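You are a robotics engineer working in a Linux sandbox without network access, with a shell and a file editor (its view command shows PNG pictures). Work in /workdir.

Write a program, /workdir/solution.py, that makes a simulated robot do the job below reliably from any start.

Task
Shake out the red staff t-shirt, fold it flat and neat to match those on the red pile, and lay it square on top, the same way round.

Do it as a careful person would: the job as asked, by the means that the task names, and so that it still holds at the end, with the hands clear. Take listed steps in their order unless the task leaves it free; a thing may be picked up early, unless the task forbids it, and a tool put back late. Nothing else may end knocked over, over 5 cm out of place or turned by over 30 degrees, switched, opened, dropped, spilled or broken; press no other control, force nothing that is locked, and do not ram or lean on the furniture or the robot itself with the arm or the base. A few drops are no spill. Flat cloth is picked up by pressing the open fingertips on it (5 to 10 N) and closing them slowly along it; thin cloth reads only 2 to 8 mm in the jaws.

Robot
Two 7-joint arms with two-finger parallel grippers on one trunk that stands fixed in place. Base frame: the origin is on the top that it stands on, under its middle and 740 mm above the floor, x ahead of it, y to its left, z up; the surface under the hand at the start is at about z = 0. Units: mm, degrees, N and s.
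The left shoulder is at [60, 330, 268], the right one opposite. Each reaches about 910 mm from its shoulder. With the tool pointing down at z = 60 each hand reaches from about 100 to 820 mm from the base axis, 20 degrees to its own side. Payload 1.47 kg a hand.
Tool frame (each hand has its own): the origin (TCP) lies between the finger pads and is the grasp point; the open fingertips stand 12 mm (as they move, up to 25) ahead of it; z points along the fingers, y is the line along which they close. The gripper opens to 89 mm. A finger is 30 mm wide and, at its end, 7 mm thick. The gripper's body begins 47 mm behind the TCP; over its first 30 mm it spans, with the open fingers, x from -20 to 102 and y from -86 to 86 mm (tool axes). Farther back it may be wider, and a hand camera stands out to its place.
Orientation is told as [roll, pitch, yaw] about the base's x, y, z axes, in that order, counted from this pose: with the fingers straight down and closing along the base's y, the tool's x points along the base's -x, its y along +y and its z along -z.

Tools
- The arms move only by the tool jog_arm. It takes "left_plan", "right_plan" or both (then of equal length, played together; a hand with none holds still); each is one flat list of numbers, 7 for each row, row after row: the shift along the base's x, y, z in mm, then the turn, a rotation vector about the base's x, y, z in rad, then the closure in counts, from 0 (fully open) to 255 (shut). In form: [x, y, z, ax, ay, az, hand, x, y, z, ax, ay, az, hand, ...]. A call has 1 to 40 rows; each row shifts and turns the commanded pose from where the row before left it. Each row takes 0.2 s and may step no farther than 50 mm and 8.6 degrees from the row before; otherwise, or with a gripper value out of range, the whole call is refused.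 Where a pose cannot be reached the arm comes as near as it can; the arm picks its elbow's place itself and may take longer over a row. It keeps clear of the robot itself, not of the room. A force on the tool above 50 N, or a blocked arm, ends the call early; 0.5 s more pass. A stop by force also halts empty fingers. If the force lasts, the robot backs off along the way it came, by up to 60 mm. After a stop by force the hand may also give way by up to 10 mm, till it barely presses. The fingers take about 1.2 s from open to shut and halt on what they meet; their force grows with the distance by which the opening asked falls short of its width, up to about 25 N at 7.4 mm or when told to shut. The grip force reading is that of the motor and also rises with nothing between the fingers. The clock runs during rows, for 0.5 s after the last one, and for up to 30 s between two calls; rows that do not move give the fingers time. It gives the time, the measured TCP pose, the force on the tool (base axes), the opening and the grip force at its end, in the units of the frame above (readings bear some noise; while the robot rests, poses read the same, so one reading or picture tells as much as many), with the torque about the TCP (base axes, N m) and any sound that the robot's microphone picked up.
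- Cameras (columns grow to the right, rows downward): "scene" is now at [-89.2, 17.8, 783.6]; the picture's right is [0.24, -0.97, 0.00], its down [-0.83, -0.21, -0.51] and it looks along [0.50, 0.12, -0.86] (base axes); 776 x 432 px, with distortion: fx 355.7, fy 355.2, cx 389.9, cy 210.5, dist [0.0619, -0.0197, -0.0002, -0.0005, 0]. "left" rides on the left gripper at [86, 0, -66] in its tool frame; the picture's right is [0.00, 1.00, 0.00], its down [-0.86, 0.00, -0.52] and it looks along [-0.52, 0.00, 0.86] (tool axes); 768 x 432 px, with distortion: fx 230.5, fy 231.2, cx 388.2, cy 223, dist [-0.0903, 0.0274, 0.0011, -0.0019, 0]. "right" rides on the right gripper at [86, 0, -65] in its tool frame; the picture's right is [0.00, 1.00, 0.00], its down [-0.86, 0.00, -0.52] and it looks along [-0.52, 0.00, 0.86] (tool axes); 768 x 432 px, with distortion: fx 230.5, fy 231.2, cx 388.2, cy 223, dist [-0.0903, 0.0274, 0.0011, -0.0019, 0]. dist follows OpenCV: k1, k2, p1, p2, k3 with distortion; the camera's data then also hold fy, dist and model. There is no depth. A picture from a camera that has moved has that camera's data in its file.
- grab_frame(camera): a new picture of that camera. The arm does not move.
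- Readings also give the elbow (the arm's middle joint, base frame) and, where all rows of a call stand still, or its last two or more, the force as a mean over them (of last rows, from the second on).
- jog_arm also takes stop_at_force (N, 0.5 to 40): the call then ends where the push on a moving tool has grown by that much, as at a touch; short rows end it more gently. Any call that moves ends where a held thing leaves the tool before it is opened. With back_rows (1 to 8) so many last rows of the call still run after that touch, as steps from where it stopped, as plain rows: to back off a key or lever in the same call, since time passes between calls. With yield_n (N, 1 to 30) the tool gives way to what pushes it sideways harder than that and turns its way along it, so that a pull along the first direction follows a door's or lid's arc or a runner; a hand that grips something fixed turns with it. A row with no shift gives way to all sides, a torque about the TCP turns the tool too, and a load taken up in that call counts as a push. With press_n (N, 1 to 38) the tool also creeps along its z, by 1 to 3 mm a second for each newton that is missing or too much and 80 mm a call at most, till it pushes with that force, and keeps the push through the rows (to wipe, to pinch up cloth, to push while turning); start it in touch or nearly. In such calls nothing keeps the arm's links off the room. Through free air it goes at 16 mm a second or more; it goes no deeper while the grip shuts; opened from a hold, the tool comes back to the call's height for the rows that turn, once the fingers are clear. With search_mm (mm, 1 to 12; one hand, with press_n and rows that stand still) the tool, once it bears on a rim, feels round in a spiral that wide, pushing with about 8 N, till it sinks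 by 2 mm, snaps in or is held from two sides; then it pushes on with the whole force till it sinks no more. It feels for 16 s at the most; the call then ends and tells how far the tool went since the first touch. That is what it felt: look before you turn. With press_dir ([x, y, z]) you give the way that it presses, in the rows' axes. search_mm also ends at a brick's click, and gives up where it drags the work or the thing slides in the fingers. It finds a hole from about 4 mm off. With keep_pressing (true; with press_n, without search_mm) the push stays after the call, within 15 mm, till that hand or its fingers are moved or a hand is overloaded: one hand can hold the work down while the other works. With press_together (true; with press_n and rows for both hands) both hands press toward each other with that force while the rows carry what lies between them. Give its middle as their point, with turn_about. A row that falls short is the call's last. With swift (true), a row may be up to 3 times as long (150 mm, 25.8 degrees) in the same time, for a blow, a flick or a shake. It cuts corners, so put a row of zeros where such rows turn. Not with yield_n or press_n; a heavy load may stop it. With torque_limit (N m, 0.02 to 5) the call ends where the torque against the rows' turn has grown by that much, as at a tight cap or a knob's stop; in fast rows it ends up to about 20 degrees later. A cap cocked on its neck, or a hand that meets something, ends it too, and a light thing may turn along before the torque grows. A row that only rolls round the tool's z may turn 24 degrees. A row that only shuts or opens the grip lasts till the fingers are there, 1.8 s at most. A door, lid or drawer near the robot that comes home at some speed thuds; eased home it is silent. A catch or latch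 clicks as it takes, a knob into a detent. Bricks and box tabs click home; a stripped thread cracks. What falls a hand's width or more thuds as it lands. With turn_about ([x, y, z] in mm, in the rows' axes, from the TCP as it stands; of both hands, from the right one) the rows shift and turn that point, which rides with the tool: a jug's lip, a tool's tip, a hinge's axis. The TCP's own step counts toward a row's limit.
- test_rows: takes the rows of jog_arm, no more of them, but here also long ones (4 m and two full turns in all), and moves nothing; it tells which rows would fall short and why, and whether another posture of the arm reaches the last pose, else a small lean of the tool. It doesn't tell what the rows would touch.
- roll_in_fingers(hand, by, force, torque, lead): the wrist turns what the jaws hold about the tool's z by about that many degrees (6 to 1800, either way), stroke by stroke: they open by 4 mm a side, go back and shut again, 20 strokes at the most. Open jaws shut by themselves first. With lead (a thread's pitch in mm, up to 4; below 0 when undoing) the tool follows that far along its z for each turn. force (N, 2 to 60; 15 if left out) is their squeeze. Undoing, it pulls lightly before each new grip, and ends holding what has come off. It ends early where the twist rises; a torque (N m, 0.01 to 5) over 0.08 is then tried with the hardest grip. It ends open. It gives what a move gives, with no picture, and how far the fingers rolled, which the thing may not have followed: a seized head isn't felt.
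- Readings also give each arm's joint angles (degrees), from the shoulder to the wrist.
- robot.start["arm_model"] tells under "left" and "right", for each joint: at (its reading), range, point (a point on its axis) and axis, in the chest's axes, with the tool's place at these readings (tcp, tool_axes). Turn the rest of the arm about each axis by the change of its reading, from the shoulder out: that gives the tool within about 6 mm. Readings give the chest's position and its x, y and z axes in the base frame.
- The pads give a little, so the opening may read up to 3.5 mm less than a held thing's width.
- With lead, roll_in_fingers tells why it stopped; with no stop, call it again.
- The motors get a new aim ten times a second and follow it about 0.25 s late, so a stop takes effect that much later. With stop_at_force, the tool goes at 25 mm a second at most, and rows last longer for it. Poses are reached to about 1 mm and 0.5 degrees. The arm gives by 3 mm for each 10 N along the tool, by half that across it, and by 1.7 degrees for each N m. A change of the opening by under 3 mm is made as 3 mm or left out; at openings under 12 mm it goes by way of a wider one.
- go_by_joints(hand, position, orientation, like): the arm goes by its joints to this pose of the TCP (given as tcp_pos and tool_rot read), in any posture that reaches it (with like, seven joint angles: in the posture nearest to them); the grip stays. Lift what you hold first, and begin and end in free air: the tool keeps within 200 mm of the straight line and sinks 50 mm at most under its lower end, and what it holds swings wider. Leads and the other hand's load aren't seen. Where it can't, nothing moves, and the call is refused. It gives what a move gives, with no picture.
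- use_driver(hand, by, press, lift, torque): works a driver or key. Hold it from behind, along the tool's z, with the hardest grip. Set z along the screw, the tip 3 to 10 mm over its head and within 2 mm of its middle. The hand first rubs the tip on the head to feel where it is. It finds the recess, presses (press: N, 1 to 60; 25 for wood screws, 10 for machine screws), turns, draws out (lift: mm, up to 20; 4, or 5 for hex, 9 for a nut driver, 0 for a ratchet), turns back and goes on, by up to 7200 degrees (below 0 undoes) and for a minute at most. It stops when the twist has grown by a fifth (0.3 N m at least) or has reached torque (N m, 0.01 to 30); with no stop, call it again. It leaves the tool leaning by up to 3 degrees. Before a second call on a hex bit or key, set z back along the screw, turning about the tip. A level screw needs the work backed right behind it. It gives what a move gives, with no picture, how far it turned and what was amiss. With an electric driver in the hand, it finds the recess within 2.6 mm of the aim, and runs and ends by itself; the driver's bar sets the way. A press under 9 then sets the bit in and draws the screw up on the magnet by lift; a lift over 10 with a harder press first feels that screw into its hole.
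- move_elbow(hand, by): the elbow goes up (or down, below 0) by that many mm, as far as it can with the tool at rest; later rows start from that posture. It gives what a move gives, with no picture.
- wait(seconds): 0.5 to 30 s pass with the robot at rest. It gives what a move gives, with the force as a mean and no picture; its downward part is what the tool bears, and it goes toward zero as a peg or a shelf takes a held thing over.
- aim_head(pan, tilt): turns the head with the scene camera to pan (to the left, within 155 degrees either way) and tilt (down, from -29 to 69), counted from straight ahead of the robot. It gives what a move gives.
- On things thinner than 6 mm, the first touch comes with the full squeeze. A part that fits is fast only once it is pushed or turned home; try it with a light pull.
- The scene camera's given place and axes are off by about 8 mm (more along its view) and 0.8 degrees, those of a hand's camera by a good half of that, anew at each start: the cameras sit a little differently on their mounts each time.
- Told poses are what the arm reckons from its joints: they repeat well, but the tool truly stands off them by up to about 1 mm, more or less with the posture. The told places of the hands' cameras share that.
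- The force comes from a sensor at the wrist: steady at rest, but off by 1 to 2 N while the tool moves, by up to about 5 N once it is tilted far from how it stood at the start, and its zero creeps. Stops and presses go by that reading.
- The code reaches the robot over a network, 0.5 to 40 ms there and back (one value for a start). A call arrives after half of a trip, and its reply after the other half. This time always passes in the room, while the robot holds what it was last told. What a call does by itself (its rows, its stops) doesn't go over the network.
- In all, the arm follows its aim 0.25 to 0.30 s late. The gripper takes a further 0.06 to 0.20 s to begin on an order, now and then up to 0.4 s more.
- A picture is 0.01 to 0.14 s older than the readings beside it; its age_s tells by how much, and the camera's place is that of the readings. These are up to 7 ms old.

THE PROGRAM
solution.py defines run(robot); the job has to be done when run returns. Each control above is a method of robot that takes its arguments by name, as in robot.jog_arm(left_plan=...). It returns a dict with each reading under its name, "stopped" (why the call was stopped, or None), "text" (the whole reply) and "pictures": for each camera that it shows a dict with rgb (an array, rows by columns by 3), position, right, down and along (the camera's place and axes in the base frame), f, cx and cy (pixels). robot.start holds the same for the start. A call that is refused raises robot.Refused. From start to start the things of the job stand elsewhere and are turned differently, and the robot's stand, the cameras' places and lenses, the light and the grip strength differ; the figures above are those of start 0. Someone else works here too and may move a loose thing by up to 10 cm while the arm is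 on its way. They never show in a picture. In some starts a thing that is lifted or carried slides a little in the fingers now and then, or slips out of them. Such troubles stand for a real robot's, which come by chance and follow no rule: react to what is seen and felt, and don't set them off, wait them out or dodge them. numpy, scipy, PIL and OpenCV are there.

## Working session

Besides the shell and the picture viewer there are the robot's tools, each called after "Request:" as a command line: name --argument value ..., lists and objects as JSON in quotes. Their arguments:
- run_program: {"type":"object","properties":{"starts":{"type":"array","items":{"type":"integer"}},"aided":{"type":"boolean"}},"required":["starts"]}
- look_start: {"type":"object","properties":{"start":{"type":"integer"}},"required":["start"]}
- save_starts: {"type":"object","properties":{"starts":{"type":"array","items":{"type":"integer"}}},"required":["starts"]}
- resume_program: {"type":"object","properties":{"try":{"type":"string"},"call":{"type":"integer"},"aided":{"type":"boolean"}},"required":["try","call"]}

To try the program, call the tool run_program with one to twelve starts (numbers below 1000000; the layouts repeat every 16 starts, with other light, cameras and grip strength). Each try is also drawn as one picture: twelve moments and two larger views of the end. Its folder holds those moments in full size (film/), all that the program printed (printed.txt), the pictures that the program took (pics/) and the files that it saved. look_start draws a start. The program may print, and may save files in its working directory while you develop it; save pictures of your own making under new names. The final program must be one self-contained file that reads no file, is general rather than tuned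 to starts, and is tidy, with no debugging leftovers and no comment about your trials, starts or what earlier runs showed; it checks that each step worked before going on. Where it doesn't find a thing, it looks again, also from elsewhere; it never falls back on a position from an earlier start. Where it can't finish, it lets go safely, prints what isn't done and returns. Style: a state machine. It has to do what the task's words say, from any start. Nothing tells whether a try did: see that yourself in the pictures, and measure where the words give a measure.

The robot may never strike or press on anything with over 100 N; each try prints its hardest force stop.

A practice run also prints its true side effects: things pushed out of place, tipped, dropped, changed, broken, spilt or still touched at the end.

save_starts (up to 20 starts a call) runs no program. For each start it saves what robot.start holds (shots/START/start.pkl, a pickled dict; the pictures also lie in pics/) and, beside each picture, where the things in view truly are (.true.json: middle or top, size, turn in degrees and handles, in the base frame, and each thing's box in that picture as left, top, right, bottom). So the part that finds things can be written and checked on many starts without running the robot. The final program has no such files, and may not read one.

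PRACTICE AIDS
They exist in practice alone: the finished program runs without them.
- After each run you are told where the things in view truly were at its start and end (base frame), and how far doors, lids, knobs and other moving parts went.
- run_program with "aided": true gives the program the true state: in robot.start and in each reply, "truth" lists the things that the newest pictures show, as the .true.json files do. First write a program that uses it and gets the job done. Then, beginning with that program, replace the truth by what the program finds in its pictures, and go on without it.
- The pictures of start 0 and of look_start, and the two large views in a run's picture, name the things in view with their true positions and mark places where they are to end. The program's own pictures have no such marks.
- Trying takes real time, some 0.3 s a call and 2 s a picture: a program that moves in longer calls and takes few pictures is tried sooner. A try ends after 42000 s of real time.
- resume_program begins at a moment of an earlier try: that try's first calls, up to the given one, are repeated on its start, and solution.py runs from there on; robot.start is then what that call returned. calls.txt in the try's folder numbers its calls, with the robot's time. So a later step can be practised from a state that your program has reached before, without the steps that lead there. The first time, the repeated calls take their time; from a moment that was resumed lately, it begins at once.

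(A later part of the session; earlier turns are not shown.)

```bash
cd /workdir && cat dev/base.py dev/see.py dev/arms.py
```

```text
"""Shake out a crumpled t-shirt, fold it and lay it on its pile.

The shirt is lifted by the top of its heap until a corner of the hem hangs lowest, taken by both corners of the hem
and shaken out. It is then spread, doubled at the waist, and laid on the pile with both sides tucked under.
Lengths are in mm, angles in degrees, forces in N.
"""
from dataclasses import dataclass

import cv2
import numpy as np
from scipy.optimize import least_squares
from scipy.spatial.transform import Rotation

HANDS = ("left", "right")
SIDE = {"left": 1, "right": -1}
OPEN, SHUT = 0, 255
TIP = 25.0          # shut fingertips ahead of the TCP
TOOL_DOWN = np.diag([-1.0, 1.0, -1.0])
UP = np.array([0.0, 0.0, 1.0])
SHOULDER = {hand: np.array([60.0, 330.0 * SIDE[hand], 268.0]) for hand in HANDS}


# ---------------------------------------------------------------- geometry

def vec(x, y, z=0.0):
    return np.array([x, y, z], float)


def level(azimuth):
    """The level unit vector at this azimuth."""
    return vec(np.cos(np.radians(azimuth)), np.sin(np.radians(azimuth)))


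def azimuth_of(v):
    return np.degrees(np.arctan2(v[1], v[0]))


def wrap(angle):
    return (angle + 180.0) % 360.0 - 180.0


def tool(yaw=0.0, tilt=0.0, toward=0.0):
    """A tool turned by yaw, whose fingers then lean by tilt toward an azimuth."""
    lean = Rotation.from_rotvec(-np.radians(tilt) * level(toward + 90))
    return (lean * Rotation.from_euler("z", yaw, degrees=True)).as_matrix() @ TOOL_DOWN


def reaching(hand, pos, yaw, least=0, toward=None):
    """A tool turned by yaw that leans no more than the arm needs to reach pos with ease."""
    d = pos - SHOULDER[hand]

    def arm_length(rot):
        wrist = d - 247 * rot[:, 2]
        axial = wrist @ rot[:, 2]
        return np.hypot(axial, np.linalg.norm(wrist - axial * rot[:, 2]) - 76)
    options = [tool(yaw, tilt, azimuth_of(d) if toward is None else toward) for tilt in range(least, 80, 2)]
    return next((rot for rot in options if arm_length(rot) < 600), min(options, key=arm_length))


def project(cam, points):
    """Pixels of base-frame points; far outside the picture where unseen."""
    d = np.asarray(points, float) - cam["position"]
    depth = d @ cam["along"]
    x = d @ cam["right"] / np.maximum(depth, 1.0)
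    y = d @ cam["down"] / np.maximum(depth, 1.0)
    k1, k2, p1, p2, k3 = cam["dist"]
    r2 = x * x + y * y
    gain = 1 + k1 * r2 + k2 * r2 ** 2 + k3 * r2 ** 3
    u = cam["f"] * (x * gain + 2 * p1 * x * y + p2 * (r2 + 2 * x * x)) + cam["cx"]
    v = cam["fy"] * (y * gain + p1 * (r2 + 2 * y * y) + 2 * p2 * x * y) + cam["cy"]
    corner = (cam["cx"] ** 2 + cam["cy"] ** 2) / cam["f"] ** 2
    unseen = (depth <= 1.0) | (r2 > 1.4 * corner)
    return np.stack([np.where(unseen, -1e4, u), np.where(unseen, -1e4, v)], -1)


def axes_of(cam):
    return np.stack([cam["right"], cam["down"], cam["along"]], 1)


def remounted(cam, error):
    """The camera, turned by error[:3] and shifted by error[3:] in its own axes."""
    right, down, along = (axes_of(cam) @ Rotation.from_rotvec(error[:3]).as_matrix()).T
    return {**cam, "right": right, "down": down, "along": along,
            "position": cam["position"] + axes_of(cam) @ error[3:]}


def mount_error(cams, marks, height):
    """How a hand camera sits off its mount, from where it saw one mark of known height."""
    usual = np.array([0.005, 0.005, 0.005, 3.0, 3.0, 6.0])
    sights = [axes_of(cam).T @ (mark - cam["position"]) for cam, mark in zip(cams, marks)]

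    def misfit(error):
        spots = []
        for cam, sight in zip(cams, sights):
            cam = remounted(cam, error)
            ray = axes_of(cam) @ sight
            spots.append(cam["position"] + ray * (height - cam["position"][2]) / ray[2])
        return np.concatenate([(spots - np.mean(spots, 0)).ravel(), error / usual])
    return least_squares(misfit, np.zeros(6), x_scale=usual).x


# ------------------------------------------------------------------ vision

def blurred(picture, size):
    return cv2.GaussianBlur(picture, (0, 0), size)


class View:
    """A picture redrawn to scale on a plane.

    Rows run along `ahead`, columns along `aside`, both counted in mm from `origin`.
    """

    def __init__(self, cam, origin, ahead, aside, reach, pixel=2.0):
        self.origin, self.ahead, self.aside, self.pixel = origin, ahead, aside, pixel
        self.s, self.t = np.meshgrid(np.arange(-reach[0], reach[0] + 0.1, pixel),
                                     np.arange(-reach[1], reach[1] + 0.1, pixel), indexing="ij")
        self.points = self.point(self.s[..., None], self.t[..., None])
        uv = project(cam, self.points).astype(np.float32)
        height, width = cam["rgb"].shape[:2]
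        self.seen = (uv >= 0).all(-1) & (uv[..., 0] < width - 1) & (uv[..., 1] < height - 1)
        smooth = blurred(cam["rgb"].astype(np.float32), 0.6)
        self.rgb = cv2.remap(smooth, uv[..., 0], uv[..., 1], cv2.INTER_LINEAR) + 4.0
        r, g, b = np.moveaxis(self.rgb, -1, 0)
        self.red = self.seen & (r > 1.6 * g) & (g - b < 0.2 * (r - b))

    @classmethod
    def flat(cls, cam, origin, azimuth, reach, pixel=2.0):
        return cls(cam, origin, level(azimuth), level(azimuth + 90), reach, pixel)

    def point(self, s, t):
        return self.origin + s * self.ahead + t * self.aside

    def centre(self, mask):
        return self.points[mask].mean(0)

    def area(self, mask):
        return mask.sum() * self.pixel ** 2

    def disc(self, size):
        n = 2 * int(size / self.pixel / 2) + 1
        return cv2.getStructuringElement(cv2.MORPH_ELLIPSE, (n, n))

    def opened(self, mask, size):
        return cv2.morphologyEx(mask.astype(np.uint8), cv2.MORPH_OPEN, self.disc(size)) > 0

    def closed(self, mask, size):
        return cv2.morphologyEx(mask.astype(np.uint8), cv2.MORPH_CLOSE, self.disc(size)) > 0

    def grown(self, mask, by):
        return cv2.dilate(mask.astype(np.uint8), self.disc(2 * by)) > 0

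    def blobs(self, mask, least):
        """The connected parts of a mask of at least that area, the largest first."""
        _, labels, stats, _ = cv2.connectedComponentsWithStats(mask.astype(np.uint8), connectivity=4)
        areas = stats[1:, cv2.CC_STAT_AREA] * self.pixel ** 2
        return [labels == i + 1 for i in np.argsort(-areas) if areas[i] >= least]


def filled(mask):
    """The mask with its holes shut."""
    outlines, _ = cv2.findContours(mask.astype(np.uint8), cv2.RETR_EXTERNAL, cv2.CHAIN_APPROX_NONE)
    return cv2.drawContours(np.zeros(mask.shape, np.uint8), outlines, -1, 1, cv2.FILLED) > 0


def cloth_of(view):
    """Red cloth, with its print."""
    red = view.opened(view.red, 6)
    holes = filled(red) & ~red
    for hole in view.blobs(holes, 26000):
        holes &= ~hole
    return red | holes


def ink_of(view):
    """The pale print that red cloth surrounds."""
    cloth = filled(view.closed(view.opened(view.red, 4), 16))
    inside = cloth & view.seen & ~view.red
    for gap in view.blobs(inside, 26000):
        inside &= ~gap
    if not inside.any():
        return inside
    green = view.rgb[..., 1]
    dark = np.median(green[cloth & view.red])
    pale = np.percentile(green[inside], 90)
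    return inside & (green > max((dark + pale) / 2, 1.5 * dark))


def logos_in(view):
    """The solid parts of prints, the largest first."""
    return view.blobs(view.opened(ink_of(view), 14), 1500)


@dataclass
class Pile:
    """The top shirt of the pile: the middle of its top, and where its collar points."""
    centre: np.ndarray
    azimuth: float
    length: float
    width: float
    logo: np.ndarray

    @classmethod
    def between(cls, sightings):
        """The mean of several sightings."""
        centre, length, width, logo, collar = (np.mean(values, 0) for values in zip(
            *[(p.centre, p.length, p.width, p.logo, level(p.azimuth)) for p in sightings]))
        return cls(centre, azimuth_of(collar) % 360, length, width, logo)

    def at(self, along, across, up=0.0):
        """A point counted toward the collar, toward the left hand's side, and upward."""
        return self.centre + along * level(self.azimuth) + across * level(self.azimuth - 90) + up * UP

    def place_of(self, point):
        """How far a point lies toward the collar and toward the left hand's side."""
        d = point - self.centre
        return d @ level(self.azimuth), d @ level(self.azimuth - 90)

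    def shifted(self, before, after):
        """The pile after the move that two sightings by one camera show."""
        turn = wrap(after.azimuth - before.azimuth)
        logo = self.logo + after.logo - before.logo
        centre = logo + Rotation.from_euler("z", turn, degrees=True).apply(self.centre - self.logo)
        return Pile(centre, (self.azimuth + turn) % 360, self.length, self.width, logo)

    def covers(self, points, margin):
        d = points - self.centre
        return ((np.abs(d @ level(self.azimuth)) < self.length / 2 + margin)
                & (np.abs(d @ level(self.azimuth + 90)) < self.width / 2 + margin))


def find_logo(cam, near, reach):
    """The middle of the largest print on the level plane through `near`."""
    view = View.flat(cam, near, 0, (reach, reach), 2.0)
    logos = logos_in(view)
    return view.centre(logos[0]) if logos else None


def find_collar(cam, logo, azimuth):
    """The lowest point of the neckline, which shows as a dark arc beyond the print."""
    view = View.flat(cam, logo + 190 * level(azimuth), azimuth, (80, 130), 1.0)
    shade = blurred(np.log(view.rgb[..., 0]), 1.2)
    dark = np.clip(blurred(shade, 4) - shade, -0.03, 0.03) * ~view.grown(~view.red, 5)
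    arcs = [cv2.ellipse(np.zeros((70, 161), np.float32), (80, depth + 5), (half, depth), 0, 200, 340, 1, 2)
            for half in (64, 70, 76) for depth in (66, 76)]
    match = np.max([cv2.matchTemplate(dark, arc / arc.sum(), cv2.TM_CCORR) for arc in arcs], 0)
    row, column = np.unravel_index(match.argmax(), match.shape)
    return view.points[row + 5, column + 80] if match.max() > 0.0135 else None


def shirt_around(cam, logo):
    """The folded shirt that bears this print."""
    view = View.flat(cam, logo, 0, (340, 340), 1.5)
    middle = (view.s.shape[0] // 2, view.s.shape[1] // 2)
    shirt = [b for b in view.blobs(view.opened(cloth_of(view), 30), 30000) if b[middle]]
    if not shirt:
        return None
    shirt = view.grown(shirt[0], 12) & cloth_of(view)
    (x, y), sides, turn = cv2.minAreaRect(view.points[shirt][:, :2].astype(np.float32))
    length, width = max(sides), min(sides)
    if view.area(shirt) < 0.85 * length * width:
        return None
    centre = vec(x, y, logo[2])
    azimuth = turn if sides[0] > sides[1] else turn + 90
    if (logo - centre) @ level(azimuth) > 0:                    # the print lies toward the folded end
        azimuth += 180
    return Pile(centre, azimuth % 360, length, width, logo)


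def find_pile(cam, near, reach):
    """The folded shirt on the level plane through `near`."""
    view = View.flat(cam, near, 0, (reach, reach), 2.0)
    shirts = (shirt_around(cam, view.centre(logo)) for logo in logos_in(view))
    return next((shirt for shirt in shirts if shirt is not None), None)


def hidden_by(pile, cam, view, margin):
    """The part of a view that the pile takes up."""
    hidden = np.zeros(view.red.shape, bool)
    sight = view.points - cam["position"]
    for z in np.linspace(0, pile.centre[2], 4):
        reach = (z - cam["position"][2]) / np.minimum(sight[..., 2:], -1.0)
        hidden |= pile.covers(cam["position"] + reach * sight, margin)
    return hidden


def loose_cloth(cam, view, pile, least):
    """The largest piece of red cloth in a view, apart from the pile."""
    cloth = cloth_of(view) & ~hidden_by(pile, cam, view, 20)
    pieces = view.blobs(cloth, least)
    return pieces[0] if pieces else None


@dataclass
class Tip:
    """A tip of cloth on the table: the azimuth from it into the cloth, and the angle that the cloth fills around it."""
    point: np.ndarray
    inward: float
    angle: float


def find_tip(view, cloth, outward, near=None):
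    """The tip of the cloth that lies farthest along `outward`."""
    points = view.points[view.opened(cloth, 8)]
    options = points if near is None else points[np.linalg.norm(points - near, axis=1) < 70]
    if len(options) == 0:
        return None
    reach = options @ level(outward)
    point = options[reach > reach.max() - 4].mean(0)
    around = np.linalg.norm(view.points - point, axis=-1) < 55
    return Tip(point, azimuth_of(view.centre(cloth & around) - point), 360 * cloth[around].mean())


def fill_under(cam, left, right):
    """How much of the space under the two hands the cloth fills."""
    view = View(cam, (left + right) / 2 - 330 * UP, UP, level(azimuth_of(left - right)), (330, 330), 3.0)
    half = np.linalg.norm(left - right) / 2
    under = (np.abs(view.t) < half - 50) & (view.s > -170) & (view.s < 250)
    return cloth_of(view)[under].mean()


def lowest_tip(cam, pile, top, aside, reach, bias=0.0):
    """The tip of cloth that hangs lowest in the upright plane through `top`, and its lowest point.

    With a bias, tips that lie farther along `aside` count as lower.
    """
    view = View(cam, vec(top[0], top[1], top[2] / 2), UP, aside, (top[2] / 2, reach), 3.0)
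    cloth = loose_cloth(cam, view, pile, 8000)
    if cloth is None:
        return None
    points = view.points[view.opened(cloth, 9)]
    depth = bias * (points @ aside) - points[:, 2]
    return points[depth > depth.max() - 4].mean(0), points[:, 2].min()


def relief(cams, pile):
    """Points on the cloth that lies on the pile, from the heights at which two pictures of its weave match best."""
    heights, reach, matches = np.arange(0.0, 70.0, 2.0), (pile.length / 2, pile.width / 2), []
    for up in heights:
        views = [View.flat(cam, pile.at(0, 0, up), pile.azimuth, reach, 1.5) for cam in cams]
        shades = [np.log(view.rgb[..., 0]) for view in views]
        first, second = (np.clip(shade - blurred(shade, 4), -0.04, 0.04) for shade in shades)
        matches.append(blurred(first * second, 9) / np.sqrt(blurred(first ** 2, 9) * blurred(second ** 2, 9) + 1e-12))
    view, height = views[0], heights[np.argmax(matches, 0)]
    even = cv2.morphologyEx(height, cv2.MORPH_GRADIENT, np.ones((3, 3))) < 8
    inner = (np.abs(view.s + 20) < pile.length / 2 - 40) & (np.abs(view.t) < pile.width / 2 - 25)
    sure = np.any(view.blobs(inner & even & (np.max(matches, 0) > 0.25), 5000) or [inner & False], 0)
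    return np.column_stack([view.points[sure][:, :2], pile.centre[2] + height[sure]])


def humps_in(points, above):
    """The tops of the humps that rise above a height, the highest first."""
    humps = []
    while np.count_nonzero(points[:, 2] > above) > 100:
        crest = points[points[:, 2] >= np.sort(points[:, 2])[-100]]
        humps.append(crest[np.argmin(np.linalg.norm(crest - np.median(crest, 0), axis=1))])
        points = points[np.linalg.norm(points - humps[-1], axis=1) > 55]
    return humps


def jutting(cam, pile, up):
    """How far cloth sticks out of the line of the folded end, or of a side."""
    view = View.flat(cam, pile.at(0, 0, up), pile.azimuth, (260, 220), 1.5)
    cloth = view.blobs(view.opened(cloth_of(view), 6), 0)[0]
    edges = [np.where(cloth, reach, 0).max(axis) for reach, axis in ((-view.s, 0), (view.t, 1), (-view.t, 1))]
    return max(edge.max() - np.median(edge[edge > 0]) for edge in edges)


# ------------------------------------------------------------------ motion

class Setback(Exception):
    """A step did not work; the shirt has to be taken up afresh."""


@dataclass
class Pose:
    """A waypoint of one hand. What is left out stays as it is."""
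    pos: np.ndarray = None
    rot: np.ndarray = None
    grip: int = None


def fingertips(at, rot):
    """The waypoint that brings the shut fingertips to a point."""
    return Pose(at - TIP * rot[:, 2], rot)


def camera_over(point, yaw):
    """The waypoint that brings an upright hand's camera to a point."""
    return Pose(point + 86 * level(yaw) - 66 * UP, tool(yaw))


class Arms:
    """Moves the hands through waypoints and keeps the latest readings."""

    def __init__(self, robot):
        self.robot = robot
        self.now = robot.start
        self.aim = {h: self.measured(h) for h in HANDS}
        self.mount_errors = {}
        self.grip = {h: int(np.clip(255 * (1 - self.width(h) / 89), 0, 255)) for h in HANDS}

    def measured(self, hand):
        rot = Rotation.from_euler("xyz", self.now[hand + "_tool_rot"], degrees=True).as_matrix()
        return np.array(self.now[hand + "_tcp_pos"], float), rot @ TOOL_DOWN

    def pos(self, hand):
        return self.aim[hand][0].copy()

    def width(self, hand):
        return self.now[hand + "_width"]

    def force(self, hand):
        return np.array(self.now[hand + "_force"], float)

    def joints(self, hand):
        return np.array(self.now[hand + "_joint angles"], float)

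    def turned(self, hand):
        """Whether the hand is turned far from straight ahead."""
        return self.aim[hand][1][1, 1] < 0

    def holds(self, hand):
        return self.grip[hand] == SHUT and self.width(hand) > 0.6

    def look(self, camera):
        cam = self.robot.grab_frame(camera=camera)["pictures"][camera]
        return remounted(cam, self.mount_errors.get(camera, np.zeros(6)))

    def look_ahead(self, pan, tilt):
        if np.abs(np.subtract(self.now["head pan, tilt"], (pan, tilt))).max() > 1:
            self.now = self.robot.aim_head(pan=pan, tilt=tilt)
        return self.look("scene")

    def legs(self, hand, path):
        """The shift, turn and closure of each leg of a path, and the pose at its end."""
        (pos, rot), grip, legs = self.aim[hand], self.grip[hand], []
        for pose in path:
            to_pos = pos if pose.pos is None else pose.pos
            to_rot = rot if pose.rot is None else pose.rot
            grip = grip if pose.grip is None else pose.grip
            legs.append((to_pos - pos, Rotation.from_matrix(to_rot @ rot.T).as_rotvec(), grip))
            pos, rot = to_pos, to_rot
        return legs, (pos, rot)

    def move(self, paths, step=48.0, turn=8.4, rows=1, **options):
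        """Plays the hands' paths together, leg by leg. True if they arrived."""
        plans = {h: self.legs(h, p if isinstance(p, list) else [p]) for h, p in paths.items()}
        counts = np.max([[max(np.linalg.norm(shift) / step, np.degrees(np.linalg.norm(swing)) / turn)
                          for shift, swing, _ in legs] for legs, _ in plans.values()], 0)
        counts = np.maximum(np.ceil(counts), rows).astype(int)
        table = {h: [[*(shift / n), *(swing / n), grip]
                     for (shift, swing, grip), n in zip(legs, counts) for _ in range(n)]
                 for h, (legs, _) in plans.items()}
        for first in range(0, counts.sum(), 40):
            chunk = {h + "_plan": [float(x) for row in table[h][first:first + 40] for x in row] for h in table}
            self.now = self.robot.jog_arm(**chunk, **options)
            if self.now["stopped"]:
                break
        arrived = not self.now["stopped"]
        for hand, (legs, end) in plans.items():
            self.grip[hand] = legs[-1][2]
            pos, rot = self.measured(hand)
            swing = np.degrees(Rotation.from_matrix(rot @ end[1].T).magnitude())
            off = max(np.linalg.norm(pos - end[0]) / 12, swing / 5)
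            pressed = "press_n" in options
            self.aim[hand] = (pos, rot) if off > 1 or pressed or self.now["stopped"] else end
            arrived = arrived and (pressed or off < 2)
        return arrived

    def carry(self, paths, **options):
        """Moves, and makes sure that the hands have arrived and still hold what they held."""
        held = [h for h in HANDS if self.holds(h)]
        arrived = self.move(paths, **options)
        if any(self.grip[h] == SHUT and not self.holds(h) for h in held):
            raise Setback("the shirt slipped out of the fingers")
        if not arrived:
            raise Setback("a hand did not get where it was sent")

    def touch(self, hands, force):
        """Lets the fingertips sink until they bear on what lies under them."""
        for _ in range(6):
            self.move({h: Pose() for h in hands}, rows=4, press_n=force)
            if all(self.force(h)[2] > force / 2 for h in hands):
                return
        raise Setback("the fingertips found nothing to bear on")

    def pinch(self, hands):
        """Presses the open fingertips on flat cloth and closes them along it."""
        self.touch(hands, 6)
        self.move({h: [Pose(), Pose(grip=SHUT)] for h in hands}, press_n=6)
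        return all(self.holds(h) for h in hands)

    def swing(self, hand, pos, yaw, like):
        """Takes a free hand by the joints to an upright pose, in the posture nearest to `like`."""
        self.now = self.robot.go_by_joints(hand=hand, position=[float(x) for x in pos],
                                           orientation=[0, 0, float(yaw)], like=[float(q) for q in like])
        self.aim[hand] = self.measured(hand)

    def swing_elbow_up(self, hand, pos, yaw):
        """The same with the elbow on top. Long series of rows let it drift outward and down."""
        inward = -SIDE[hand] * azimuth_of(pos - SHOULDER[hand])
        self.swing(hand, pos, yaw, [inward, 0, 0, 110, 0, 70, inward + SIDE[hand] * yaw - 180])
```

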